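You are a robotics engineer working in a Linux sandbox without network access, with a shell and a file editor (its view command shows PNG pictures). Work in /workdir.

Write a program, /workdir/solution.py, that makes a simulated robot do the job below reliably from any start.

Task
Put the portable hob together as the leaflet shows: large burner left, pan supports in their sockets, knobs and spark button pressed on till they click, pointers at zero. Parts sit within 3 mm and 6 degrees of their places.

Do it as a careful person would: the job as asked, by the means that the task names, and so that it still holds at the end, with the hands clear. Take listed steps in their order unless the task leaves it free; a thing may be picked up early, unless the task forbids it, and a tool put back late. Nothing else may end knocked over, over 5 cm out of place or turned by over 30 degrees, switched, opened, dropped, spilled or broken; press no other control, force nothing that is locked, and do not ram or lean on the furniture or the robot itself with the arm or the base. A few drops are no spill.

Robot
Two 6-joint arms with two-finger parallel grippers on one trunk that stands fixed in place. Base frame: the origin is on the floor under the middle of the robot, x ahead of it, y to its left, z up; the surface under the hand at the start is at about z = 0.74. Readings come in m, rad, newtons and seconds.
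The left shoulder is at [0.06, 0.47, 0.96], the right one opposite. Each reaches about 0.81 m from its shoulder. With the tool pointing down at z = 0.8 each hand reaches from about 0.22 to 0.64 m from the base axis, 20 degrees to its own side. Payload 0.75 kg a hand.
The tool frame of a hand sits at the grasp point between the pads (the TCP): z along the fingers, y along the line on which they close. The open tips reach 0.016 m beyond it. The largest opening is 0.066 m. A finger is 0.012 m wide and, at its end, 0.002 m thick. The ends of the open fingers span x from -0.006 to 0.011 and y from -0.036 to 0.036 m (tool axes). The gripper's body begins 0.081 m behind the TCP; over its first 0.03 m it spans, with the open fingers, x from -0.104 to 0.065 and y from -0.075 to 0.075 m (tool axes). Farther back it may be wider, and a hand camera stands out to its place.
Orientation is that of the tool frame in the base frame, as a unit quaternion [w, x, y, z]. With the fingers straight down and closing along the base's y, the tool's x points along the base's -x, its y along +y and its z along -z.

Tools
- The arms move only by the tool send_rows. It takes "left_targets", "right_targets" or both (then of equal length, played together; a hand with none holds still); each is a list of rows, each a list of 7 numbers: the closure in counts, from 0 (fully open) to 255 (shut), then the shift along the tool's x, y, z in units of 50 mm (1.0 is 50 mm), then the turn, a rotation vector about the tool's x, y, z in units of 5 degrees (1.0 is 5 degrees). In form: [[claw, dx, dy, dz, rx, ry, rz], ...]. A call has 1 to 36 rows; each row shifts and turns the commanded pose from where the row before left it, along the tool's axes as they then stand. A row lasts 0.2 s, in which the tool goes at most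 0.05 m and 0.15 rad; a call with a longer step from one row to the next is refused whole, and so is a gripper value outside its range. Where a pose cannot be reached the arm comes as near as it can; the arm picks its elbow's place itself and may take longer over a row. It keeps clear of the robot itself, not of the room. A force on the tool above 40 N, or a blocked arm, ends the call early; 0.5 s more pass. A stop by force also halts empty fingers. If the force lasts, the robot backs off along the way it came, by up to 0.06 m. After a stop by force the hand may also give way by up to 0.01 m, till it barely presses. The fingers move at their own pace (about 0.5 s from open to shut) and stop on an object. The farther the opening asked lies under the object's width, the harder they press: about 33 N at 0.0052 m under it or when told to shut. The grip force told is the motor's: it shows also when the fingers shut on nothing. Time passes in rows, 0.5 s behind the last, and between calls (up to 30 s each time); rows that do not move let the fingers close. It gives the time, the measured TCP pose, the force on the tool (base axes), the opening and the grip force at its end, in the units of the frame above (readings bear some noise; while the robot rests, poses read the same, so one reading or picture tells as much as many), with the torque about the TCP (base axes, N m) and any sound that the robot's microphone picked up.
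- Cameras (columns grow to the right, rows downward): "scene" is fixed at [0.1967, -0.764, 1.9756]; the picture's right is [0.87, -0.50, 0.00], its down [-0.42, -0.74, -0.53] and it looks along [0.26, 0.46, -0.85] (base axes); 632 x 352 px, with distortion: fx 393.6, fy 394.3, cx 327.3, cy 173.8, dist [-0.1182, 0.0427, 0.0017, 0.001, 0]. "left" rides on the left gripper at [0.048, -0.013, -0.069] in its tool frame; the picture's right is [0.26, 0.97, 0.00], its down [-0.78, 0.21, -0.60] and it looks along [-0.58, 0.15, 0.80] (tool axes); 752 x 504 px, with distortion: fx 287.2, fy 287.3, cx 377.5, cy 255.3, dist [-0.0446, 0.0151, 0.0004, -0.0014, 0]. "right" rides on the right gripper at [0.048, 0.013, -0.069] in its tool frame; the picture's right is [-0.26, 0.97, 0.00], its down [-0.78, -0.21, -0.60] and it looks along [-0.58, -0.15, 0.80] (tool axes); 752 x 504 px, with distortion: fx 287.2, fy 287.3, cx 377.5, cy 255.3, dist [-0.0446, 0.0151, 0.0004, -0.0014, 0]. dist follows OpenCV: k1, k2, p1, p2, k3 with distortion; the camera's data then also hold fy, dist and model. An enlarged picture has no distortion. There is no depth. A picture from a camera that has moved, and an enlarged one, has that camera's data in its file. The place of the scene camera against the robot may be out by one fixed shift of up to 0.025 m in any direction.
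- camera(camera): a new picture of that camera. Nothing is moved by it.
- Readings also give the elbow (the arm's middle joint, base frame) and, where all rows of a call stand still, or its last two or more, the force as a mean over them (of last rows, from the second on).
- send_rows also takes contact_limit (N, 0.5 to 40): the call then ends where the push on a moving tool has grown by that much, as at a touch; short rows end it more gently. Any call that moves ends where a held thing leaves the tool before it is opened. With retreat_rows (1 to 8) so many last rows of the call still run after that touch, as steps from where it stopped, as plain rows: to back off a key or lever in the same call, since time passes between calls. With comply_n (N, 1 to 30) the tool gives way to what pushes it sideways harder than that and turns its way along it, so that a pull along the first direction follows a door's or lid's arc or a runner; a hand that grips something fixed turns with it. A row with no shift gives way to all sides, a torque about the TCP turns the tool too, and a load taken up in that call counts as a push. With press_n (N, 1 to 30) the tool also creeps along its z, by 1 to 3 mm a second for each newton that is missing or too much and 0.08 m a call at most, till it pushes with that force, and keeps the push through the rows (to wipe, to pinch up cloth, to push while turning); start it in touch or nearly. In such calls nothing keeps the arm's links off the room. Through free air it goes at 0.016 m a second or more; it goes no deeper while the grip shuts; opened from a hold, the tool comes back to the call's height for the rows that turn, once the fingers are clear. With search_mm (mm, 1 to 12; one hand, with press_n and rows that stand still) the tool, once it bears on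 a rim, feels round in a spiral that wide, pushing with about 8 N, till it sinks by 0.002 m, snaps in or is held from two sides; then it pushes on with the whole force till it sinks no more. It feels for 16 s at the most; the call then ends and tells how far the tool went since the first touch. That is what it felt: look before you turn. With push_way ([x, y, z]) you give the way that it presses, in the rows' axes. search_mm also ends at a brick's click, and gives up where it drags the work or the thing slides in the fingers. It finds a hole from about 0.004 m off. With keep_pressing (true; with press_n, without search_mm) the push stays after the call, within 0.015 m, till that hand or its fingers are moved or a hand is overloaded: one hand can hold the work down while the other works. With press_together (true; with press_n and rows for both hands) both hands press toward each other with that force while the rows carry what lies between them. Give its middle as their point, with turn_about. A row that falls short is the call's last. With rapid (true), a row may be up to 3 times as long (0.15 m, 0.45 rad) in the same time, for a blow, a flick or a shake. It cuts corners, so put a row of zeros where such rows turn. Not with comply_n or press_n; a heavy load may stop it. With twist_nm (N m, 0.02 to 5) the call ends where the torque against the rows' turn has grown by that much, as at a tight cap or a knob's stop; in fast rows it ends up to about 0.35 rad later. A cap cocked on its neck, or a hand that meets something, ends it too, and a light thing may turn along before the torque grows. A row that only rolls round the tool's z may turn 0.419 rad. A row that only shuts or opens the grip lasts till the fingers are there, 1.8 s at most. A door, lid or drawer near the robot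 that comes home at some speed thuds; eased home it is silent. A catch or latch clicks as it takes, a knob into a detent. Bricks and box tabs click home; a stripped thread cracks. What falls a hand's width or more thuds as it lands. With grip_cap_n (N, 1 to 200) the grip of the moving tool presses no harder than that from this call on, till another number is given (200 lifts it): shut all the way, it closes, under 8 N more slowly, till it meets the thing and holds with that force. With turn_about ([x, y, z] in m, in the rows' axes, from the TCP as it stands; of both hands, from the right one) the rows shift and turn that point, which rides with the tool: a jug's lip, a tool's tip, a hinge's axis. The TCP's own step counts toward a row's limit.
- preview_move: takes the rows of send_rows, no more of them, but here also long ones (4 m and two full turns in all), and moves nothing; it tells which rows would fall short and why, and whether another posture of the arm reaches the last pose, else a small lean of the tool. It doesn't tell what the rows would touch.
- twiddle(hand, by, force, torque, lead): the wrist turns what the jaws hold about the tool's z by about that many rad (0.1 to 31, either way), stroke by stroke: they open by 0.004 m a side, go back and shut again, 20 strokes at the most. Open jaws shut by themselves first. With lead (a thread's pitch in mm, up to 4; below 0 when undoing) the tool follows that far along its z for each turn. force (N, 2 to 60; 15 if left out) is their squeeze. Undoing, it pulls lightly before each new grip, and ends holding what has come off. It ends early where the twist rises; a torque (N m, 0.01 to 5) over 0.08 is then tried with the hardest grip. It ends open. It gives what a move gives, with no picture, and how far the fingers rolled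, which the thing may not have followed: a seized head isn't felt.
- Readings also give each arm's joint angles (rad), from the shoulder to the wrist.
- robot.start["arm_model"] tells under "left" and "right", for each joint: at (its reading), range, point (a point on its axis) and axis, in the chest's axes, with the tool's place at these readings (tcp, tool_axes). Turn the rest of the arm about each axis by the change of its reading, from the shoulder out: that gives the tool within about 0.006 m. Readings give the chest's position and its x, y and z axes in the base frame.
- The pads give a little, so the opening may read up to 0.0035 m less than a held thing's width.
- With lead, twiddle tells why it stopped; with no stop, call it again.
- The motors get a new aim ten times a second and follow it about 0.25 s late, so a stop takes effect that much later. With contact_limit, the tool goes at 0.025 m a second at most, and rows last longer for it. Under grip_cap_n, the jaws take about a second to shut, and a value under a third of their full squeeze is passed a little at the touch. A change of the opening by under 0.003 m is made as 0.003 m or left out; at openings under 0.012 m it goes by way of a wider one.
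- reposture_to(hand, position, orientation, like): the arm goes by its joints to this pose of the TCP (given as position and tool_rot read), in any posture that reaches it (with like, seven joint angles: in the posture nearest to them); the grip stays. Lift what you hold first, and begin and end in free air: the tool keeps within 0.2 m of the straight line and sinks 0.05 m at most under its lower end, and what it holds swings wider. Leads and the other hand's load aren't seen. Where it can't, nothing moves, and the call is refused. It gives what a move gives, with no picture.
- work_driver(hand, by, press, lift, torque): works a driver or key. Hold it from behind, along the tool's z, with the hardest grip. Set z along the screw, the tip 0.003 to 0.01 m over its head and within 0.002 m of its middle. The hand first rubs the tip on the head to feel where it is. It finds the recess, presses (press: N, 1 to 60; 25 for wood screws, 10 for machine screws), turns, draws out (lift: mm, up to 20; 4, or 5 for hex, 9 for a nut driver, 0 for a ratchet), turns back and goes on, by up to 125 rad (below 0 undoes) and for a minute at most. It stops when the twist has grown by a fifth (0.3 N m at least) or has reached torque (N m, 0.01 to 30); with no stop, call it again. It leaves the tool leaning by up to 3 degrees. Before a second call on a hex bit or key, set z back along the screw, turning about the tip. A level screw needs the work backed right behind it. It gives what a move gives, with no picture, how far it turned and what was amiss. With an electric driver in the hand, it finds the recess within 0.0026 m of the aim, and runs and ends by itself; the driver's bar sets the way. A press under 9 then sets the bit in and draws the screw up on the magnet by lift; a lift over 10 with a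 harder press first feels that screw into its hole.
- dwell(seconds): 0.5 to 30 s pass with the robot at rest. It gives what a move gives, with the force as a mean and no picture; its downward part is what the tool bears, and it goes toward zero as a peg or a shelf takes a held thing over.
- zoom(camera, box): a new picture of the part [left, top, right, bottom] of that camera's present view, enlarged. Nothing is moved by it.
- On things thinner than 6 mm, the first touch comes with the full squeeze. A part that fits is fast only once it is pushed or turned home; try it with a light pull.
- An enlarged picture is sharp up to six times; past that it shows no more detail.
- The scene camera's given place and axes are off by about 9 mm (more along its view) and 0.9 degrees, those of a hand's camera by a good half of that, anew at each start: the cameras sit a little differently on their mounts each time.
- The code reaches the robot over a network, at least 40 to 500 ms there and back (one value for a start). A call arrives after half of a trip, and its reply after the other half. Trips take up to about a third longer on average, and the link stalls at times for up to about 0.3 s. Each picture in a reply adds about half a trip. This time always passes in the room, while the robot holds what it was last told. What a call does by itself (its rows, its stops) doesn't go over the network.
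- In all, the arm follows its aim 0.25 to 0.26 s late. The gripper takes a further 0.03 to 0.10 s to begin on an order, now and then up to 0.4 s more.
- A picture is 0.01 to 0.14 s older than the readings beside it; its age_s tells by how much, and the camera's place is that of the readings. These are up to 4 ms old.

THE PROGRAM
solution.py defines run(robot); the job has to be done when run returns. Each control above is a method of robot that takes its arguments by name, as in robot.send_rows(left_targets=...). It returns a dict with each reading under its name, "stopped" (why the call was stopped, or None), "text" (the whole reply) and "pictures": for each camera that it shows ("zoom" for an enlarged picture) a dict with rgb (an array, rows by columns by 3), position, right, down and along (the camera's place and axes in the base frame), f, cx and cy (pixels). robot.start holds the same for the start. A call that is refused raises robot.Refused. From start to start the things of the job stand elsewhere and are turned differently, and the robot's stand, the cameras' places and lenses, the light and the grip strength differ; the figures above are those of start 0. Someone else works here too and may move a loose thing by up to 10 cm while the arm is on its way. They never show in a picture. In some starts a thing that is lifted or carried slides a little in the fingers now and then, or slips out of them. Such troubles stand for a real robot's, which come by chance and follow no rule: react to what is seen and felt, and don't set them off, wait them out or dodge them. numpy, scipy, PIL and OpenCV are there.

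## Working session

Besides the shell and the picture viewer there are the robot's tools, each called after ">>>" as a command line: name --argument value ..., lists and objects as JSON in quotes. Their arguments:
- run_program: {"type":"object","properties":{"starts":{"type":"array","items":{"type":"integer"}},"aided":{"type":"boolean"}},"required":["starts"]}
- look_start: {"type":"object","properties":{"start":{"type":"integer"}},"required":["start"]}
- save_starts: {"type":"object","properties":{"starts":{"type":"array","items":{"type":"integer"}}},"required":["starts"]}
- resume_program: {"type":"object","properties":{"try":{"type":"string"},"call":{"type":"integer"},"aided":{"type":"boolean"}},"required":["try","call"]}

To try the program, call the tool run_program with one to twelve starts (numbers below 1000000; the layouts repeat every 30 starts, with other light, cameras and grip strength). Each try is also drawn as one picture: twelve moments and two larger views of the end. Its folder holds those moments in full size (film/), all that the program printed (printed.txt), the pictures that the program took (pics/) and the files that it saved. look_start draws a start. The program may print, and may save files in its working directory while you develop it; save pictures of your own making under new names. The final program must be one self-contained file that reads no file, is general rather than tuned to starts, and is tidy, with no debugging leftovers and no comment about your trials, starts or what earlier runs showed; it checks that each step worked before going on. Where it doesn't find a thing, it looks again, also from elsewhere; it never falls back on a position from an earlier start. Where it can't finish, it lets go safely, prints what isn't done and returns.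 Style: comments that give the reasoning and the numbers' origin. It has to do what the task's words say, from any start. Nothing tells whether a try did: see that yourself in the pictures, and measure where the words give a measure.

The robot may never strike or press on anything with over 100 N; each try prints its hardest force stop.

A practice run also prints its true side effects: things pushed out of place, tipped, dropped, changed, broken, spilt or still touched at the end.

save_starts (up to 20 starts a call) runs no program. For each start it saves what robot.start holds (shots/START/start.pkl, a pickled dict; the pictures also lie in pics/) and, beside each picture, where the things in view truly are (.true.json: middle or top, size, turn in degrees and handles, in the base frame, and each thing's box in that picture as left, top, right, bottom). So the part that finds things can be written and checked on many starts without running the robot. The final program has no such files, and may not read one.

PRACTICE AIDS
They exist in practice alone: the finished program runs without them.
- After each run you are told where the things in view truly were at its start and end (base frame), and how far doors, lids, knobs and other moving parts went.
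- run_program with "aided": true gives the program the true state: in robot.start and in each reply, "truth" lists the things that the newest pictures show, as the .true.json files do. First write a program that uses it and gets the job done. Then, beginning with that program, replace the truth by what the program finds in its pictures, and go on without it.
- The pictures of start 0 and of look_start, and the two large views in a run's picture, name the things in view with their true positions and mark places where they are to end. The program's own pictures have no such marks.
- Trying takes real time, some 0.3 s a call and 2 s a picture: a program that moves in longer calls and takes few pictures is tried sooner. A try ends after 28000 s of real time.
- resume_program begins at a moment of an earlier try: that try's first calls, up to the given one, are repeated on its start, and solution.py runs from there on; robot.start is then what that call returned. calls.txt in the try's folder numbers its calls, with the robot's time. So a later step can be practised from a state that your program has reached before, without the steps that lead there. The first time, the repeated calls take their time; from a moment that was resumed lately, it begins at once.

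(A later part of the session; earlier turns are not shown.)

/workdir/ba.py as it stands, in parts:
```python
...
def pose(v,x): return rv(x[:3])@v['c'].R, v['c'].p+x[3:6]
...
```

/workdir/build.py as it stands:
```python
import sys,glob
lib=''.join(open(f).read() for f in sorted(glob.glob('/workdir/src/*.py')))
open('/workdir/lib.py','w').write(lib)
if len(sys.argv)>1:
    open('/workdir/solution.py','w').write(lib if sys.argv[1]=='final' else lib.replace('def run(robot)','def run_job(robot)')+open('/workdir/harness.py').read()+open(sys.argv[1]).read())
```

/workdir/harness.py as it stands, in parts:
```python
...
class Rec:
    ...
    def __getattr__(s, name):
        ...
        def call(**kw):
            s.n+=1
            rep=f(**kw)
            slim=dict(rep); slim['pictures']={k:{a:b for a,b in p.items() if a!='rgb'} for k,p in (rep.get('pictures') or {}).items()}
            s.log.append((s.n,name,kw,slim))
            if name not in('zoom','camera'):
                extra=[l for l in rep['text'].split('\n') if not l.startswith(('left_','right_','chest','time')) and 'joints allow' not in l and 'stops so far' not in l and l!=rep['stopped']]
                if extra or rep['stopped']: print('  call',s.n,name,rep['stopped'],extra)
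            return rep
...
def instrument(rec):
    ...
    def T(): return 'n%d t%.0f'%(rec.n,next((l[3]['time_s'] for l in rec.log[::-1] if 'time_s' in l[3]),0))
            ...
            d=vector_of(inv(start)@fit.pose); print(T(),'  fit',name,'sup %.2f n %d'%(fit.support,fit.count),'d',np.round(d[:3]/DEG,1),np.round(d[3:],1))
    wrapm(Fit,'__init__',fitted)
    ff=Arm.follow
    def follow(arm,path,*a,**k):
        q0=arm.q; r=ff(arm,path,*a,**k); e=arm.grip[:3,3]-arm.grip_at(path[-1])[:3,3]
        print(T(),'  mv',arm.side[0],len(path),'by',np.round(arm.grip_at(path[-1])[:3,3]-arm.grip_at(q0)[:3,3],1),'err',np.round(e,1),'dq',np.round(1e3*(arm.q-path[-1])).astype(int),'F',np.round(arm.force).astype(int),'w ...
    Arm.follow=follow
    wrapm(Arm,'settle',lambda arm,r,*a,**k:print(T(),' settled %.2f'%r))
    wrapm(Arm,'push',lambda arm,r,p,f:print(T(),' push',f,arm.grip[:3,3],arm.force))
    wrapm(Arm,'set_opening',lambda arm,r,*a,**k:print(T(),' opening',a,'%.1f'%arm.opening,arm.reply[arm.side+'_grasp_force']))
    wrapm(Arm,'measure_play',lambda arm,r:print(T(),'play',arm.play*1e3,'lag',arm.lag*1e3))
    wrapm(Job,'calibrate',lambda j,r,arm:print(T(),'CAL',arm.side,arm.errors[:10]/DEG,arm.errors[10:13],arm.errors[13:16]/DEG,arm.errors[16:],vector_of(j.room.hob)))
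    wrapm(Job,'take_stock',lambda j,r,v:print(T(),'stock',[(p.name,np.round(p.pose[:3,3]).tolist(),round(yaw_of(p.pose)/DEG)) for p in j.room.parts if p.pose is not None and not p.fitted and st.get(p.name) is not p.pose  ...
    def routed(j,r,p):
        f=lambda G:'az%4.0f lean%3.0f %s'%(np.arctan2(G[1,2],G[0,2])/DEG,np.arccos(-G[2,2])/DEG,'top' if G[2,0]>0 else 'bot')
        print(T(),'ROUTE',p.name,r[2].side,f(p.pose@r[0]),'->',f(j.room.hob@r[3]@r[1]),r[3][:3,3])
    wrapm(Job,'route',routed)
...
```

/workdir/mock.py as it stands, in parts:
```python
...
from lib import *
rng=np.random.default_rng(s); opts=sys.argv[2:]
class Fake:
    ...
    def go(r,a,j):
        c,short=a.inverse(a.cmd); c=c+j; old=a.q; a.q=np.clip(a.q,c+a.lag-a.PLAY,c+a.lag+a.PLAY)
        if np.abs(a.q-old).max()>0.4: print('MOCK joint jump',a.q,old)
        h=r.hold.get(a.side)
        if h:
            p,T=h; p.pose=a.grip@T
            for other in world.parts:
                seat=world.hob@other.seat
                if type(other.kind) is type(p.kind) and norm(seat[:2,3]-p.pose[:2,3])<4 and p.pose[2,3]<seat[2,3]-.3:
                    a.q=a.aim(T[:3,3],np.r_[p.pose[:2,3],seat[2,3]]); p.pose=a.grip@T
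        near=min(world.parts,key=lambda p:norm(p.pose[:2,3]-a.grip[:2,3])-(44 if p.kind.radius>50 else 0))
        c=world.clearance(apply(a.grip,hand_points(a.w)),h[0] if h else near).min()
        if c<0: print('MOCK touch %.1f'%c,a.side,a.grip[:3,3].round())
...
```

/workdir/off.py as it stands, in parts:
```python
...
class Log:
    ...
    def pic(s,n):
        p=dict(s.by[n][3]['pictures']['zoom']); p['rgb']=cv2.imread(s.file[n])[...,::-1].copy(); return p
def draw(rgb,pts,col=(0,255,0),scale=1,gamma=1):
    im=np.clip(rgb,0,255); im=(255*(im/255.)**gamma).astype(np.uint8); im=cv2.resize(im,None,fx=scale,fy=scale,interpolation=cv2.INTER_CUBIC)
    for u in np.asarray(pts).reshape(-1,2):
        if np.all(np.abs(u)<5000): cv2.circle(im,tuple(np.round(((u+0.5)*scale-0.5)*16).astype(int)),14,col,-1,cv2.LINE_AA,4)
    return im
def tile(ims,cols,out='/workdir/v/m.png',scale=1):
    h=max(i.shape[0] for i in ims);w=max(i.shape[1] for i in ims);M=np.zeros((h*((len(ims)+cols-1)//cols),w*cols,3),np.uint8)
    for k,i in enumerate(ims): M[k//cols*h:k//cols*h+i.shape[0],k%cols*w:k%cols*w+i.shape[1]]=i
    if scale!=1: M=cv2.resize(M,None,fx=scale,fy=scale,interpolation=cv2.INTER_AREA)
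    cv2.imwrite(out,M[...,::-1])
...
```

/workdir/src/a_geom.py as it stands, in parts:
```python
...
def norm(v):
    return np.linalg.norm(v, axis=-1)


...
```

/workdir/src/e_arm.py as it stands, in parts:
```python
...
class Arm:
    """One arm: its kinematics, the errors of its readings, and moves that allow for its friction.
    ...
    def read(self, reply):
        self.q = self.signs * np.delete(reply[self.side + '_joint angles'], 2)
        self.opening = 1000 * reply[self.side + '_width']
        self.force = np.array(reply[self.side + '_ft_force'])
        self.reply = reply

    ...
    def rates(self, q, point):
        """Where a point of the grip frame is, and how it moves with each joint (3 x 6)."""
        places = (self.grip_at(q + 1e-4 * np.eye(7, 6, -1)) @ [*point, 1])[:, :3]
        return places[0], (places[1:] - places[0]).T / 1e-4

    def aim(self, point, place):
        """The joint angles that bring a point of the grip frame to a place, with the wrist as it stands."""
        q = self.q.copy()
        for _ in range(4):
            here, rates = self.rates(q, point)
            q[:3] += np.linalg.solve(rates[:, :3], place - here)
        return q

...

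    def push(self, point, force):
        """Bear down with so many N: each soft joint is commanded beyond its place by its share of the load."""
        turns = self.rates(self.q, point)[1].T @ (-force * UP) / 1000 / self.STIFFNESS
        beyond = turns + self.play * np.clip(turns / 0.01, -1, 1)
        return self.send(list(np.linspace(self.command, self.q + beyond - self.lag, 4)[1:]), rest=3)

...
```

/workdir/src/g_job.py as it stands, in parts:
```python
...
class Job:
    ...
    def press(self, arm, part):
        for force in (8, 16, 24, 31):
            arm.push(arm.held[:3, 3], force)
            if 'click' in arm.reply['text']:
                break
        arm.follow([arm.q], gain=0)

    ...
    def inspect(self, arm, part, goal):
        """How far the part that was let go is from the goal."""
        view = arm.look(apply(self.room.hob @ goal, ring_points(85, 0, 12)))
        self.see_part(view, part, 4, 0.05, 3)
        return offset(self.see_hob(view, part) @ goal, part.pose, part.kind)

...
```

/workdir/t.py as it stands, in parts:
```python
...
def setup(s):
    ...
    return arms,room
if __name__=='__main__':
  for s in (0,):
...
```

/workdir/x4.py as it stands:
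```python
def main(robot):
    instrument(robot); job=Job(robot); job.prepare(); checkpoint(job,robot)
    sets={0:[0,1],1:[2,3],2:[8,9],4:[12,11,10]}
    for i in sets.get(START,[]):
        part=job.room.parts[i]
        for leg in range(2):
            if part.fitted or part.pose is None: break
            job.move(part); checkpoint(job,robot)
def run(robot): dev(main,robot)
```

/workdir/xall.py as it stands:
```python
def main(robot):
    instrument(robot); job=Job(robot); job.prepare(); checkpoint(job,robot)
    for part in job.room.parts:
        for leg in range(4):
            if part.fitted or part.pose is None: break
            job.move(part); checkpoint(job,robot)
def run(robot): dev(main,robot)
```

```bash
cd /workdir && grep play /tmp/mock/m_start0/log.txt; python - <<'E'
s=open('/workdir/mock.py').read()
s=s.replace("rng=np.random","import inspect,textwrap\nexec(textwrap.dedent(inspect.getsource(Arm.inverse)).replace('a + b - 6','a + b - .5').replace('def inverse','def inverse2')); Arm.inverse=inverse2\nrng=np.random",1)
open('/workdir/mock.py','w').write(s)
E
python build.py xall.py; time python mock.py 0; grep -E "ROUTE|MOCK|INSP|Error|play" /tmp/mock/m_start0/log.txt | cut -c1-200; tail -1 /tmp/mock/m_start0/log.txt; python -c "
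from t import *
a=setup(0)[0][0]; print(a.upper,a.fore,a.upright, np.pi/2-a.upright)"
```

```text
n22 t49 play [ 3.07 13.12  8.25  2.35  5.4   2.83] lag [ 0.22 18.98 14.31 -1.66  1.27  0.35]
n42 t101 play [ 2.17  4.67 14.    2.69  1.67  0.83] lag [-0.49  9.53 35.68  1.13 -7.5  -1.83]
Setback('it is not where it was expected')
calls 364 cpu 73
start 0 time 696 calls 258 pics 104 not seated: ['right knob', 'spark button', 'left knob']
n22 t49 play [ 3.07 13.12  8.25  2.35  5.4   2.83] lag [ 0.22 18.98 14.31 -1.66  1.27  0.35]
n42 t101 play [ 2.17 14.09  7.7   1.99  4.88  0.83] lag [-0.49 19.57 10.79  0.42  2.48  0.56]
n55 t137 ROUTE right drip liner left az-119 lean 43 bot -> az -77 lean 43 bot [ 0. 90.  0.]
n74 t173 INSPECT right drip liner aside 0.8 above -0.0 turned 0.0 [579.47 -15.71 797.  ]
n74 t173 ROUTE right drip liner right az   3 lean 43 bot -> az -27 lean 43 bot [  0. -90.   0.]
n93 t206 INSPECT right drip liner aside 0.4 above -0.1 turned 0.0 [ 589.02 -194.38  796.86]
n93 t206 ROUTE left drip liner left az -84 lean 43 bot -> az -77 lean 43 bot [ 0. 90.  0.]
n113 t241 INSPECT left drip liner aside 1.2 above 0.0 turned 0.0 [578.1  -14.89 797.  ]
n113 t241 ROUTE small burner head left az  -9 lean 34 top -> az -37 lean 34 top [ 0. 90.  0.]
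n136 t281 INSPECT small burner head aside 0.3 above -0.0 turned 0.0 [579.13 -14.69 797.  ]
n136 t281 ROUTE small burner head right az  48 lean 28 top -> az  58 lean 28 top [  0. -90.   0.]
n156 t321 INSPECT small burner head aside 0.6 above 0.0 turned 0.0 [ 589.22 -194.44  797.  ]
n156 t321 ROUTE large burner head left az -84 lean 34 top -> az -52 lean 34 top [ 0. 90.  0.]
n180 t365 INSPECT large burner head aside 0.3 above -0.2 turned 0.0 [579.48 -14.79 796.8 ]
n180 t365 ROUTE large flame ring right az  75 lean 28 top -> az  48 lean 28 top [ 0. 90. 28.]
n202 t405 INSPECT large flame ring aside 0.9 above 0.0 turned 0.0 [578.37 -14.61 825.  ]
n202 t405 ROUTE small flame ring right az -80 lean 22 top -> az -17 lean 22 top [  0. -90.  28.]
n224 t446 INSPECT small flame ring aside 0.7 above -0.0 turned 0.0 [ 589.28 -194.27  825.  ]
n224 t446 ROUTE large burner cap right az 110 lean 28 top -> az  48 lean 28 top [ 0. 90. 39.]
n249 t491 INSPECT large burner cap aside 0.9 above 0.5 turned 0.0 [580.07 -14.59 836.52]
n249 t491 ROUTE small burner cap right az  20 lean 13 top -> az  38 lean 13 top [  0. -90.  39.]
n269 t522 INSPECT small burner cap aside 0.2 above 0.0 turned 0.0 [ 588.61 -194.81  836.  ]
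n269 t522 ROUTE left pan support right az -45 lean 30 top -> az   3 lean 30 top [ 0. 90.  0.]
n294 t569 INSPECT left pan support aside 1.4 above 1.5 turned 0.5 [580.06 -13.73 798.52]
n294 t569 ROUTE right pan support right az 135 lean 20 top -> az  93 lean 20 top [  0. -90.   0.]
n316 t609 INSPECT right pan support aside 0.9 above 0.5 turned 0.3 [ 589.62 -194.67  797.49]
n316 t609 ROUTE right knob left az  26 lean  0 bot -> az  43 lean  0 bot [-120.  145.    0.]
n337 t645 INSPECT right knob aside 1.1 above -2.7 turned 0.5 [455.56  34.17 794.3 ]
n337 t645 ROUTE right knob right az  43 lean 15 top -> az   3 lean 15 top [-120.  -90.    0.]
MOCK touch -0.6 right [ 463. -204.  798.]
MOCK touch -6.7 right [ 460. -207.  792.]
MOCK touch -12.8 right [ 457. -209.  785.]
MOCK touch -12.8 right [ 457. -209.  785.]
MOCK touch -12.8 right [ 457. -209.  785.]
MOCK touch -12.8 right [ 457. -209.  785.]
MOCK touch -18.2 right [ 453. -212.  778.]
MOCK touch -16.9 right [ 448. -215.  770.]
MOCK touch -14.2 right [ 443. -219.  762.]
MOCK touch -14.2 right [ 443. -219.  762.]
MOCK touch -14.2 right [ 443. -219.  762.]
MOCK touch -14.2 right [ 443. -219.  762.]
MOCK touch -11.6 right [ 437. -222.  752.]
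MOCK touch -8.6 right [ 432. -226.  743.]
MOCK touch -8.0 right [ 426. -230.  734.]
MOCK touch -8.0 right [ 426. -230.  734.]
MOCK touch -8.0 right [ 426. -230.  734.]
MOCK touch -8.0 right [ 426. -230.  734.]
MOCK touch -8.0 right [ 426. -230.  734.]
MOCK touch -8.0 right [ 426. -230.  734.]
MOCK touch -8.0 right [ 426. -230.  734.]
MOCK touch -8.0 right [ 426. -230.  734.]
MOCK touch -8.9 right [ 426. -230.  734.]
MOCK touch -8.9 right [ 426. -230.  734.]
MOCK touch -8.9 right [ 426. -230.  734.]
MOCK touch -8.9 right [ 426. -230.  734.]
MOCK touch -8.7 right [ 425. -231.  734.]
MOCK touch -5.1 right [ 425. -231.  740.]
MOCK touch -4.8 right [ 425. -231.  747.]
MOCK touch -1.9 right [ 425. -231.  754.]
MOCK touch -0.8 right [ 425. -231.  760.]
S.Setback: it is not where it was expected
305.8843899253441 299.9767324310337 1.3748455569731848 0.19595076982171178
real	1m10.575s
user	1m13.711s
sys	0m1.002s
```

```bash
cd /workdir && python - <<'E'
s=open('mock.py').read()
s=s.replace("norm(seat[:2,3]-p.pose[:2,3])<4 and p.pose[2,3]<seat[2,3]-.3:\n                    a.q=a.aim(T[:3,3],np.r_[p.pose[:2,3],seat[2,3]])","norm(seat[:2,3]-p.pose[:2,3])<25 and p.pose[2,3]<seat[2,3]-.3:\n                    a.q=a.aim(T[:3,3],seat[:3,3])")
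open('mock.py','w').write(s)
s=open('src/e_arm.py').read()
s=s.replace("def push(self, point, force):","def push(self, q, point, force):").replace("Bear down with so many N: each","Bear down from q with so many N: each").replace("turns = self.rates(self.q, point)[1].T @","turns = self.rates(q, point)[1].T @").replace("np.linspace(self.command, self.q + beyond - self.lag, 4)","np.linspace(self.command, q + beyond - self.lag, 4)")
open('src/e_arm.py','w').write(s)
s=open('src/g_job.py').read()
s=s.replace("        for force in (8, 16, 24, 31):\n            arm.push(arm.held","        start = arm.q\n        for force in (8, 16, 24, 31):\n            arm.push(start, arm.held")
open('src/g_job.py','w').write(s)
s=open('harness.py').read().replace("lambda arm,r,p,f:","lambda arm,r,q,p,f:").replace("if not l.startswith(('left_'","if l and not l.startswith(('left_'")
open('harness.py','w').write(s)
E
python build.py x4.py; python mock.py 4; grep -E "ROUTE|MOCK|INSP|Error" /tmp/mock/m_start4/log.txt | cut -c1-200 | head -20
```

```text
calls 136 cpu 31
start 4 time 282 calls 91 pics 43 not seated: ['right drip liner', 'left drip liner', 'small burner head', 'large burner head', 'large flame ring', 'small flame ring', 'large burner cap', 'small burner cap', 'left pan support', 'right pan support']
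n53 t130 ROUTE left knob left az -31 lean 15 top -> az   2 lean 15 top [-120.   90.    0.]
n76 t175 INSPECT left knob aside 0.0 above -0.0 turned 0.2 [441.92 -22.44 797.  ]
n76 t175 ROUTE spark button left az  39 lean 30 top -> az -48 lean 30 top [-120.    0.    0.]
n94 t206 INSPECT spark button aside 0.0 above 0.0 turned 0.0 [ 445.06 -112.38  797.  ]
n94 t206 ROUTE right knob left az  34 lean  0 top -> az  42 lean  0 top [-120.  145.    0.]
n112 t235 INSPECT right knob aside 0.9 above 0.5 turned 0.4 [440.41  31.72 797.47]
n112 t235 ROUTE right knob right az  42 lean 10 top -> az   2 lean 10 top [-120.  -90.    0.]
n136 t282 INSPECT right knob aside 0.0 above 0.0 turned 0.1 [ 448.2  -202.33  797.  ]
```

>>> run_program --starts '[0,1,2,4]'

```text
start 0: the program ran to its end; ended at 188 s after 73 calls; force stops 0; side effects: hob2 bowl0 is still touched; hob2 bowl0 does not stay where it was left; picture: runs/013_start0/film.png
truly, at the start (base frame, m): portable hob middle [0.561, -0.106, 0.776], turned -87.0 degrees; drip liner middle [0.457, 0.29, 0.755], turned -89.0 degrees; large burner head middle [0.575, 0.168, 0.765], turned -89.0 degrees; large flame ring middle [0.567, -0.358, 0.756], turned -90.0 degrees; large burner cap middle [0.479, -0.358, 0.754], turned -90.0 degrees; pan support middle [0.442, -0.482, 0.779], turned -90.0 degrees; drip liner middle [0.617, 0.294, 0.755], turned -89.0 degrees; small burner head middle [0.66, 0.17, 0.765], turned -89.0 degrees; small flame ring middle [0.402, -0.358, 0.756], turned -90.0 degrees; small burner cap middle [0.649, -0.358, 0.754], turned -90.0 degrees; pan support middle [0.612, -0.482, 0.779], turned -90.0 degrees; hob knob middle [0.5, 0.161, 0.761], turned -64.0 degrees; hob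 knob middle [0.405, 0.159, 0.761], turned -129.0 degrees; spark button middle [0.452, 0.2, 0.757], turned -179.0 degrees; drip liner board middle [0.538, 0.247, 0.752], turned -89.0 degrees; pan support board middle [0.527, -0.44, 0.744], turned -90.0 degrees
truly, at the end (base frame, m): portable hob middle [0.561, -0.106, 0.776], turned -87.0 degrees; drip liner middle [0.582, -0.014, 0.839], turned -42.0 degrees; large burner head middle [0.575, 0.168, 0.765], turned -89.0 degrees; large flame ring middle [0.567, -0.358, 0.756], turned -90.0 degrees; large burner cap middle [0.479, -0.358, 0.754], turned -90.0 degrees; pan support middle [0.442, -0.482, 0.779], turned -90.0 degrees; drip liner middle [0.617, 0.294, 0.755], turned -89.0 degrees; small burner head middle [0.66, 0.17, 0.765], turned -89.0 degrees; small flame ring middle [0.402, -0.358, 0.756], turned -90.0 degrees; small burner cap middle [0.649, -0.358, 0.754], turned -90.0 degrees; pan support middle [0.612, -0.482, 0.779], turned -90.0 degrees; hob knob middle [0.5, 0.161, 0.761], turned -64.0 degrees; hob knob middle [0.405, 0.159, 0.761], turned -129.0 degrees; spark button middle [0.452, 0.2, 0.757], turned -179.0 degrees; drip liner board middle [0.538, 0.247, 0.752], turned -89.0 degrees; portable hob leaflet middle [0.829, -0.202, 0.873], turned -85.0 degrees
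Setback('it is not where it was expected')
calls 73 cpu 35

start 1: the program ran to its end; ended at 233 s after 95 calls; force stops 0; side effects: hob2 head1 is still touched; picture: runs/013_start1/film.png
truly, at the start (base frame, m): portable hob middle [0.526, -0.106, 0.776], turned -92.0 degrees; drip liner middle [0.468, 0.318, 0.755], turned -90.0 degrees; large burner head middle [0.584, 0.194, 0.765], turned -90.0 degrees; large flame ring middle [0.567, -0.358, 0.756], turned -90.0 degrees; large burner cap middle [0.479, -0.358, 0.754], turned -90.0 degrees; pan support middle [0.442, -0.482, 0.779], turned -90.0 degrees; drip liner middle [0.628, 0.319, 0.755], turned -90.0 degrees; small burner head middle [0.669, 0.195, 0.765], turned -90.0 degrees; small flame ring middle [0.402, -0.358, 0.756], turned -90.0 degrees; small burner cap middle [0.649, -0.358, 0.754], turned -90.0 degrees; pan support middle [0.612, -0.482, 0.779], turned -90.0 degrees; hob knob middle [0.509, 0.189, 0.761], turned -65.0 degrees; hob knob middle [0.414, 0.188, 0.761], turned -130.0 degrees; spark button middle [0.461, 0.228, 0.757], turned -180.0 degrees; drip liner board middle [0.548, 0.274, 0.752], turned -90.0 degrees; pan support board middle [0.527, -0.44, 0.744], turned -90.0 degrees
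truly, at the end (base frame, m): portable hob middle [0.526, -0.106, 0.776], turned -92.0 degrees; drip liner middle [0.468, 0.318, 0.755], turned -90.0 degrees; large burner head middle [0.584, 0.194, 0.765], turned -90.0 degrees; large flame ring middle [0.567, -0.358, 0.756], turned -90.0 degrees; large burner cap middle [0.479, -0.358, 0.754], turned -90.0 degrees; pan support middle [0.442, -0.482, 0.779], turned -90.0 degrees; drip liner middle [0.628, 0.319, 0.755], turned -90.0 degrees; small burner head middle [0.542, -0.198, 0.851], turned -143.0 degrees; small flame ring middle [0.402, -0.358, 0.756], turned -90.0 degrees; small burner cap middle [0.649, -0.358, 0.754], turned -90.0 degrees; pan support middle [0.612, -0.482, 0.779], turned -90.0 degrees; hob knob middle [0.509, 0.188, 0.761], turned -65.0 degrees; hob knob middle [0.414, 0.188, 0.761], turned -130.0 degrees; spark button middle [0.461, 0.228, 0.757], turned -180.0 degrees; pan support board middle [0.527, -0.44, 0.744], turned -90.0 degrees; portable hob leaflet middle [0.848, -0.202, 0.873], turned -95.0 degrees
Setback('the hob is not where it was')
calls 95 cpu 37

start 2: the program ran to its end; ended at 209 s after 78 calls; force stops 0; side effects: hob2 support0 is still touched; hob2 support0 does not stay where it was left; picture: runs/013_start2/film.png
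truly, at the start (base frame, m): portable hob middle [0.558, -0.109, 0.776], turned -89.0 degrees; drip liner middle [0.459, 0.292, 0.755], turned -86.0 degrees; large burner head middle [0.582, 0.175, 0.765], turned -86.0 degrees; large flame ring middle [0.567, -0.358, 0.756], turned -90.0 degrees; large burner cap middle [0.479, -0.358, 0.754], turned -90.0 degrees; pan support middle [0.442, -0.482, 0.779], turned -90.0 degrees; drip liner middle [0.619, 0.302, 0.755], turned -86.0 degrees; small burner head middle [0.667, 0.18, 0.765], turned -86.0 degrees; small flame ring middle [0.402, -0.358, 0.756], turned -90.0 degrees; small burner cap middle [0.649, -0.358, 0.754], turned -90.0 degrees; pan support middle [0.612, -0.482, 0.779], turned -90.0 degrees; hob knob middle [0.507, 0.165, 0.761], turned -61.0 degrees; hob knob middle [0.412, 0.159, 0.761], turned -126.0 degrees; spark button middle [0.457, 0.202, 0.757], turned -176.0 degrees; drip liner board middle [0.542, 0.252, 0.752], turned -86.0 degrees; pan support board middle [0.527, -0.44, 0.744], turned -90.0 degrees
truly, at the end (base frame, m): portable hob middle [0.558, -0.109, 0.776], turned -89.0 degrees; drip liner middle [0.459, 0.292, 0.755], turned -86.0 degrees; large burner head middle [0.582, 0.175, 0.765], turned -86.0 degrees; large flame ring middle [0.567, -0.358, 0.756], turned -90.0 degrees; large burner cap middle [0.479, -0.358, 0.754], turned -90.0 degrees; pan support middle [0.565, -0.035, 0.855], turned 45.0 degrees; drip liner middle [0.619, 0.302, 0.755], turned -86.0 degrees; small burner head middle [0.667, 0.18, 0.765], turned -86.0 degrees; small flame ring middle [0.402, -0.358, 0.756], turned -90.0 degrees; small burner cap middle [0.649, -0.358, 0.754], turned -90.0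 degrees; pan support middle [0.612, -0.482, 0.779], turned -90.0 degrees; hob knob middle [0.507, 0.165, 0.761], turned -61.0 degrees; hob knob middle [0.412, 0.159, 0.761], turned -126.0 degrees; spark button middle [0.457, 0.202, 0.757], turned -176.0 degrees; drip liner board middle [0.542, 0.252, 0.752], turned -86.0 degrees; portable hob leaflet middle [0.841, -0.184, 0.873], turned -91.0 degrees
Setback('the hob is not where it was')
calls 78 cpu 40

start 4: the program ran to its end; ended at 174 s after 58 calls; force stops 0; side effects: none; picture: runs/013_start4/film.png
truly, at the start (base frame, m): portable hob middle [0.542, -0.109, 0.776], turned -88.0 degrees; drip liner middle [0.455, 0.279, 0.755], turned -81.0 degrees; large burner head middle [0.588, 0.173, 0.765], turned -81.0 degrees; large flame ring middle [0.567, -0.358, 0.756], turned -90.0 degrees; large burner cap middle [0.479, -0.358, 0.754], turned -90.0 degrees; pan support middle [0.442, -0.482, 0.779], turned -90.0 degrees; drip liner middle [0.613, 0.304, 0.755], turned -81.0 degrees; small burner head middle [0.672, 0.187, 0.765], turned -81.0 degrees; small flame ring middle [0.402, -0.358, 0.756], turned -90.0 degrees; small burner cap middle [0.649, -0.358, 0.754], turned -90.0 degrees; pan support middle [0.612, -0.482, 0.779], turned -90.0 degrees; hob knob middle [0.515, 0.157, 0.761], turned -56.0 degrees; hob knob middle [0.421, 0.142, 0.761], turned -121.0 degrees; spark button middle [0.462, 0.189, 0.757], turned -171.0 degrees; pan support board middle [0.527, -0.44, 0.744], turned -90.0 degrees; drip liner board middle [0.541, 0.247, 0.752], turned -81.0 degrees
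truly, at the end (base frame, m): portable hob middle [0.542, -0.109, 0.776], turned -88.0 degrees; drip liner middle [0.455, 0.279, 0.755], turned -81.0 degrees; large burner head middle [0.588, 0.173, 0.765], turned -81.0 degrees; large flame ring middle [0.567, -0.358, 0.756], turned -90.0 degrees; large burner cap middle [0.479, -0.358, 0.754], turned -90.0 degrees; pan support middle [0.442, -0.482, 0.779], turned -90.0 degrees; drip liner middle [0.613, 0.304, 0.755], turned -81.0 degrees; small burner head middle [0.672, 0.187, 0.765], turned -81.0 degrees; small flame ring middle [0.402, -0.358, 0.756], turned -90.0 degrees; small burner cap middle [0.649, -0.358, 0.754], turned -90.0 degrees; pan support middle [0.612, -0.482, 0.779], turned -90.0 degrees; hob knob middle [0.515, 0.157, 0.761], turned -56.0 degrees; hob knob middle [0.421, 0.142, 0.761], turned -121.0 degrees; spark button middle [0.462, 0.189, 0.757], turned -171.0 degrees; drip liner board middle [0.541, 0.247, 0.752], turned -81.0 degrees; pan support board middle [0.527, -0.44, 0.744], turned -90.0 degrees
Setback('it is not where it was expected')
calls 58 cpu 32
```

```bash
cd /workdir; cat > ov.py <<'E'
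"""python ov.py RUN cols scale n n ... : pictures with the fitted outlines; n may be a:b"""
import sys
from off import *
def overlay(L,n,plain=False):
    im=L.pic(n)['rgb']; im=(255*(im/255.)**.75).astype(np.uint8); y=16
    for nt in L.notes:
        if nt['n']==n and nt['kind']=='fit' and not plain and (not nt['spot'] or nt['support']>.5):
            col=(0,255,255) if 'hob' in nt['name'] else (0,255,0) if nt['support']>.65 else (255,0,255)
            im=draw(im,nt['pix'],col); y+=18; cv2.putText(im,'%s %.2f %d'%(nt['name'],nt['support'],nt['count']),(4,y),0,.55,(255,255,0),1,cv2.LINE_AA)
    cv2.putText(im,str(n),(4,16),0,.6,(255,255,0),2,cv2.LINE_AA); return im
if __name__=='__main__':
    ims=[]
    for a in sys.argv[3:]:
        if 'start' in a: L=Log(a); continue
        if ':' in a: lo,hi=map(int,a.split(':')); ims+=[overlay(L,n) for n in sorted(L.file) if lo<=n<=hi]
        else: ims.append(overlay(L,int(a.rstrip('p')),a.endswith('p')))
    tile(ims,int(sys.argv[1]),scale=float(sys.argv[2]))
E
cut -c1-250 runs/013_start1/log.txt | grep -v "^  File\|^    " | awk 'NR<8 || /CAL|play|stock/ || f; /ROUTE/{f=1}'
```

```text
n3 t5   mv l 1 by [ -2.9 313.2  29. ] err [-2.6 -1.3 -1.7] dq [-6 -3  8  0  1 -9] F [ 4 -2  2] w 66.0
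n4 t8   mv r 1 by [121.6  86.4 -52. ] err [ -0.4  -3.7 -14.5] dq [-4 17 14 -3 -4 -3] F [-7 -5 -1] w 66.0
n5 t8   fit hob_outline sup 0.93 n 297 d [0.1 0.1 0.1] [ 0.2  0.2 -0.2]
n7 t18   mv r 1 by [-58.8 -80.9 -10.6] err [1.2 2.3 6. ] dq [ 0 -7 -8 14  6 -7] F [4 5 0] w 66.0
n8 t18   fit hob_outline sup 0.96 n 324 d [ 0.3 -0.1  0.1] [ 0.5  1.3 -1.3]
n9 t18   fit <lambda> sup 0.96 n 91 d [-0.   0.  -0.2] [ 3.6 -5.7 -1.4]
n10 t23   mv r 1 by [ 55.4 106.1 -49.7] err [-2.8  0.  -7.1] dq [  8  -6  39 -10 -22  12] F [-6 -6  0] w 66.0
n22 t48 play [ 1.   14.55  4.9   0.83  6.5   1.25] lag [-0.67 15.1   3.64 -4.62  0.56  2.  ]
n22 t48 CAL right [-0.   -0.08  0.03 -1.49 -0.69 -2.71  0.01 -0.06  0.3  -0.08] [-0.   -0.   -1.34] [-0.02  0.21  0.02] [ 5.42 -1.22  3.6 ] [   0.      0.     -0.04  557.38 -113.08  797.  ]
n42 t98 play [ 1.   16.8   2.33  4.75  5.75  0.83] lag [ 2.31 21.73  7.06 -2.69  1.52  4.29]
n42 t98 CAL left [ 0.06 -0.13  0.03 -1.74  0.    2.54  0.04 -0.29 -0.06 -0.86] [0.23 0.25 0.3 ] [-0.25  0.2   0.23] [2.04 3.54 7.94] [   0.      0.     -0.05  548.62 -113.92  797.  ]
n44 t102 stock [('right drip liner', [468.0, 313.0, 751.0], 0), ('small burner head', [667.0, 188.0, 747.0], 0), ('large burner head', [582.0, 188.0, 747.0], 0), ('right knob', [412.0, 184.0, 742.0], -45), ('spark button', [460.0, 224.0, 747.0], 0), 
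n46 t117 stock [('left drip liner', [626.0, 314.0, 751.0], 0)]
n49 t129 stock [('large flame ring', [572.0, -363.0, 747.0], 0), ('large burner cap', [482.0, -362.0, 749.0], 0), ('small burner cap', [653.0, -363.0, 749.0], 0), ('left pan support', [615.0, -487.0, 746.0], 44), ('right pan support', [445.0, -486.0,
n51 t140 stock []
n53 t143 stock [('small flame ring', [405.0, -363.0, 751.0], 0)]
n54 t153   mv r 1 by [-39.7 -43.6  68.7] err [-2.5  0.8 -6.1] dq [  0  19   2   7  14 -18] F [-4  0 -3] w 66.0
n55 t161   mv l 1 by [ 338.6 -234.7 -228.5] err [ -5.    4.2 -16.9] dq [ 1 19 10  8  1 -6] F [-7  3  1] w 58.0
n56 t161   fit Head22 sup 0.58 n 84 d [-0.2 -0.1 -0. ] [1.5 0.7 2.6]
n57 t163   mv l 1 by [ 6.6 -3.5 -1.4] err [-1.1 -2.2 -0.3] dq [ -2  -1   3 -10  -5   5] F [-6  3  2] w 58.0
n58 t163   fit Head22 sup 0.57 n 82 d [-0.1 -0.  -0. ] [ 0.  -0.2 -0.7]
n59 t165   mv l 1 by [ 1.1  2.  -0.3] err [-1.2  0.1 -0.4] dq [-1  0  0  3  6  5] F [-9  4  0] w 58.0
n60 t167   mv l 1 by [  1.2  -0.1 -13.1] err [ 0.   0.1 -0.6] dq [-1  2 -2  7  2 -3] F [-4  2  2] w 58.0
n60 t167  settled 0.16
n61 t168  opening (0,) 42.9 32.8
n62 t170   mv l 1 by [ 0. -0. 24.] err [ 2.4 -0.3  2.2] dq [  0   4 -14   5   7  -7] F [10 -5 -2] w 42.9
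n63 t174   mv l 3 by [-119.6 -212.2   59.3] err [0.3 0.2 9.2] dq [  3 -19  11  -8  -2   7] F [0 0 1] w 42.9
n64 t174   fit Head22 sup 0.64 n 85 d [ 2.8 -1.9 -0. ] [-0.1  1.7 -1. ]
n64 t174   fit hob_outline sup 0.99 n 85 d [ 0.1 -0.1 -0. ] [0.8 1.2 0.5]
n64 t174  held vs seat [ 2.2 -2.3 -0.1 -0.1  0.4 45.5]
n65 t176   mv l 1 by [  1.4   0.3 -24.5] err [ 0.6  0.4 -9.7] dq [ 1 17 -3  1 -8 -2] F [-7  7  0] w 42.9
n66 t176   fit Head22 sup 0.75 n 100 d [-1.1 -1.5 -0. ] [ 0.7 -0.6 -0.1]
n66 t176   fit hob_outline sup 0.97 n 114 d [ 0.  -0.1  0.1] [-0.  -0.5  1.1]
n66 t176  held vs seat [-0.9 -1.2  0.1  1.   0.5 10.7]
n67 t179   mv l 1 by [-0.7 -0.6  9.3] err [-0.4  0.5 -5.3] dq [-1 10 -4  3  2 -2] F [ 11 -11  -2] w 42.9
n68 t180   mv l 1 by [ 0.6 -0.6  5.3] err [-0.7  0.8 -1.6] dq [0 1 2 0 3 0] F [ 10 -10  -4] w 42.9
n69 t182   mv l 1 by [ 0.6 -0.6  1.7] err [ 0.6 -0.5  4.7] dq [  0   0 -15   0  13  -2] F [-6  7 -2] w 42.9
n70 t183   mv l 1 by [-0.5  0.5 -4.7] err [-1.2  1.7 -6.1] dq [ 0  0 17  2 -9 -3] F [-9  8  0] w 42.9
n71 t184   mv l 1 by [ 1.1 -1.8  6.1] err [-0.7  0.1 -0. ] dq [ 1 -2  4 -5  0  8] F [ 0 -1 -4] w 42.9
n72 t186   mv l 1 by [ 0.7 -0.1  0. ] err [-0.1 -0.5  0.3] dq [-1 -4  9  0 -9 -1] F [-3  2  1] w 42.9
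n72 t186  settled 0.56
n73 t188   mv l 2 by [ -0.1   0.8 -21.3] err [ 1.1 -0.5  1.9] dq [-1 -3  3  5 -7 -2] F [-10  10   2] w 42.9
n74 t188   fit Head22 sup 0.72 n 96 d [-0.6 -0.3 -0. ] [ 0.2 -0.3 -0.1]
n74 t188   fit hob_outline sup 0.92 n 92 d [ 0.1 -0.2 -0.1] [-0.7 -0.4  0.7]
n74 t188  held vs seat [-1.3 -1.3  0.1  2.   0.   1. ]
n75 t191  opening (58,) 58.0 0.1
n76 t193   mv l 1 by [ 0.  -0.  28.5] err [ 1.4 -1.4  2.9] dq [  0   8 -24   0  12   0] F [ 10 -11  -2] w 58.0
n77 t193   fit Head22 sup 0.86 n 124 d [1.3 1.7 0. ] [-1.6  0.3 -1.3]
n77 t193   fit hob_outline sup 0.99 n 123 d [ 0.1 -0.   0. ] [-0.  -0.   0.1]
n77 t193 INSPECT small burner head aside 0.5 above 0.3 turned 0.3 [553.65 -23.52 797.58]
CHECKPOINT 77
n77 t193 ROUTE small burner head right az  28 lean 25 top -> az  -8 lean 25 top [  0. -90.   0.]
n79 t204   mv l 1 by [-226.9  448.6  172.5] err [-2.  -0.7  6.5] dq [ -5 -30   5   1  -7  -3] F [ 4 -1  0] w 58.0
n80 t212   mv r 1 by [ 226.1  398.7 -165.3] err [-1.5  3.1 -3.5] dq [ 5  7 -2 -1 -7 14] F [-6 -6  0] w 58.0
n81 t212   fit Head22 sup 0.64 n 92 d [ 0.2  0.1 -0. ] [ 7.7  3.3 -0. ]
n82 t214   mv r 1 by [  9.8  -2.4 -17.6] err [ 2.1 -1.6  0.2] dq [-4  3 -6  0  3 -2] F [-9 -8  1] w 58.0
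n83 t214   fit Head22 sup 0.54 n 78 d [ 0.4 -0.4  0. ] [ 0.5 -0.  -0.3]
n84 t216   mv r 1 by [-1.7  1.4 -0.5] err [-0.1 -0.6 -2.4] dq [-1  1  4  1 -4  0] F [12 11 -1] w 58.0
n85 t218   mv r 1 by [  0.1   0.6 -11.1] err [0.  0.9 1.1] dq [ 1  2 -8  0  5 -9] F [1 2 2] w 58.0
n86 t219   mv r 1 by [ 0.3 -0.6 -1.1] err [-1.2 -0.3 -1.4] dq [ 1 -2  7  0 -2  0] F [3 4 1] w 58.0
n87 t220   mv r 1 by [ 0.6 -0.3  1.4] err [-0.7  0.3 -0.3] dq [ 1 -3  7  0 -5  0] F [11 11 -1] w 58.0
n88 t222   mv r 1 by [ 1.  -0.   0.3] err [-0.7  0.6 -0.8] dq [ 1 -2  7  0 -7  0] F [5 4 1] w 58.0
n89 t223   mv r 1 by [ 0.7 -0.5  0.8] err [-0.1 -2.4 -0.3] dq [-3 -1  0  2  9 -2] F [ 8  9 -2] w 58.0
n90 t225   mv r 1 by [0.1 2.3 0.3] err [ 1.6 -0.3  2.8] dq [-2 -2 -5  2  2  0] F [-6 -6  1] w 58.0
n91 t226   mv r 1 by [-1.3  0.6 -2.8] err [-0.6 -0.2 -0.6] dq [ 2  0  2 -6  1  4] F [-4 -4  1] w 58.0
n91 t226  settled 0.31
n92 t228  opening (0,) 43.2 33.1
n93 t230   mv r 1 by [ 0.  0. 24.] err [-0.7 -0.6 -4. ] dq [0 5 1 0 0 1] F [ 6  6 -4] w 43.2
n94 t233   mv r 3 by [ -16.8 -179.9   18.4] err [ 1.8 -0.5 -1.4] dq [-2  7 -7  0  2  1] F [4 2 1] w 43.2
n95 t233   fit Head22 sup 0.74 n 99 d [-3.6  0.1 -0. ] [-0.4 -1.4  0.4]
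n95 t233   fit hob_outline sup 0.22 n 23 d [-0.  -0.2  0. ] [ 7.1 -0.6  0.5]
Traceback (most recent call last):
<run_path>.Setback: the hob is not where it was
```

```bash
cd /workdir && for s in 0 2 4; do echo == $s; grep -E "play|CAL" runs/013_start$s/log.txt | cut -c1-170; cut -c1-250 runs/013_start$s/log.txt | grep -v "^  File\|^    " | awk '/ROUTE/{f=1} f' | grep -v " mv "; done; python ov.py 3 0.66 013_start1 56 64 95 013_start0 73 013_start2 78 013_start4 58
```

```text
== 0
n23 t51 play [ 1.   11.55  6.15  3.25  4.75  0.83] lag [ -3.57  13.47  11.42   4.61   2.76 -10.73]
n23 t51 CAL right [-0.    0.3  -0.61  0.34  2.72  2.26  0.13  0.33  0.05  0.39] [-0.   -0.    0.14] [-0.12 -0.4  -0.23] [ 2.94  1.95 14.15] [   0.      0.      0.05  579.
n43 t102 play [ 1.   16.05  6.9   0.83  2.5   0.83] lag [ 0.87 14.13 18.99 -1.8   0.03  0.59]
n43 t102 CAL left [-0.13 -0.09 -0.28  1.86 -0.2   4.04  0.37 -0.35  0.18  0.24] [-0.64 -0.33 -0.72] [-0.31 -0.08  0.1 ] [-2.6  -1.84  3.72] [  0.     0.     0.06 595.3  -
n59 t162 ROUTE right drip liner left az-120 lean 43 bot -> az -77 lean 43 bot [ 0. 90.  0.]
n61 t169   fit Liner57 sup 0.97 n 139 d [-0.1 -0.1 -0. ] [-0.4 -0.3 -1.4]
n63 t171   fit Liner57 sup 0.97 n 122 d [0. 0. 0.] [-0.2  0.3 -0.4]
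n69 t180  settled 0.75
n70 t181  opening (0,) 1.5 32.8
n73 t188   fit Liner57 sup 0.39 n 44 d [0.1 0.4 0. ] [-1.3 -3.9 -2.8]
Traceback (most recent call last):
<run_path>.Setback: it is not where it was expected
== 2
n22 t49 play [ 5.35 12.55  6.4   0.83  2.5   3.  ] lag [ 1.29 15.13 10.96  2.02  0.54  2.9 ]
n22 t49 CAL right [ 0.    0.04 -0.28  2.36 -1.45 -3.04 -0.08  0.09 -1.16 -0.39] [-0.   -0.   -1.93] [-0.35  0.22  0.08] [-3.02 -0.4  -9.29] [  0.     0.     0.03 585.84 -
n42 t100 play [ 1.35 17.05  3.65  3.25  2.    1.  ] lag [ 4.62 18.83 16.57 -0.49 -0.68  6.82]
n42 t100 CAL left [ 0.27 -0.18 -0.22 -3.51  2.37  0.26 -0.15  0.36 -0.98 -0.07] [ 1.04  0.91 -2.74] [-0.38  0.12  0.11] [ -1.8    2.59 -16.29] [   0.      0.      0.01  5
n60 t177 ROUTE left pan support right az-134 lean 25 top -> az   0 lean 25 top [ 0. 90.  0.]
n62 t182   fit Support71 sup 0.74 n 142 d [-0.1 -0.4 -0.2] [ 0.1  0.6 -0.2]
n64 t184   fit Support71 sup 0.72 n 112 d [-0.  -0.1  0.1] [-0.  -0.1 -0. ]
n74 t198  settled 1.47
n75 t200  opening (0,) 4.4 33.4
n78 t209   fit Support71 sup 0.71 n 93 d [-0.2 -0.4 -0.1] [ 1.2 -0.5  0.3]
n78 t209   fit hob_outline sup 0.07 n 10 d [-0.1  0.1 -0.3] [-6.6  5.6 -4.7]
Traceback (most recent call last):
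<run_path>.Setback: the hob is not where it was
== 4
n22 t58 play [ 1.35 12.8   7.4   1.25  3.5   2.5 ] lag [ 2.09 21.25  9.97  1.03 -0.69  5.47]
n22 t58 CAL right [ 0.    0.02  0.09  2.15 -0.69 -2.44 -0.19  0.08 -0.76 -0.88] [-0.    0.   -0.56] [-0.05  0.4   0.23] [-2.69  2.64  5.68] [  0.     0.     0.05 564.43 -
n42 t112 play [ 1.   15.55  8.4   2.    1.67  1.  ] lag [-0.54 21.27  7.45 -4.44  2.96  0.15]
n42 t112 CAL left [ 0.09 -0.12 -0.05 -1.84  0.13  0.88 -0.05 -0.07 -0.49 -0.36] [ 0.28  0.3  -0.88] [0.97 0.07 0.12] [-3.83  4.69  1.73] [   0.      0.      0.03  564.41 
n53 t157 ROUTE left knob left az  30 lean 15 top -> az   2 lean 15 top [-120.   90.    0.]
n56 t170   fit Knob18 sup 0.65 n 43 d [-0.1 -0.9  3.4] [-0.6 -0.4 -2.2]
n58 t173   fit Knob18 sup 0.52 n 29 d [-0.1  0.1  0.9] [-0.9 -0.4 -1.4]
Traceback (most recent call last):
<run_path>.Setback: it is not where it was expected
```

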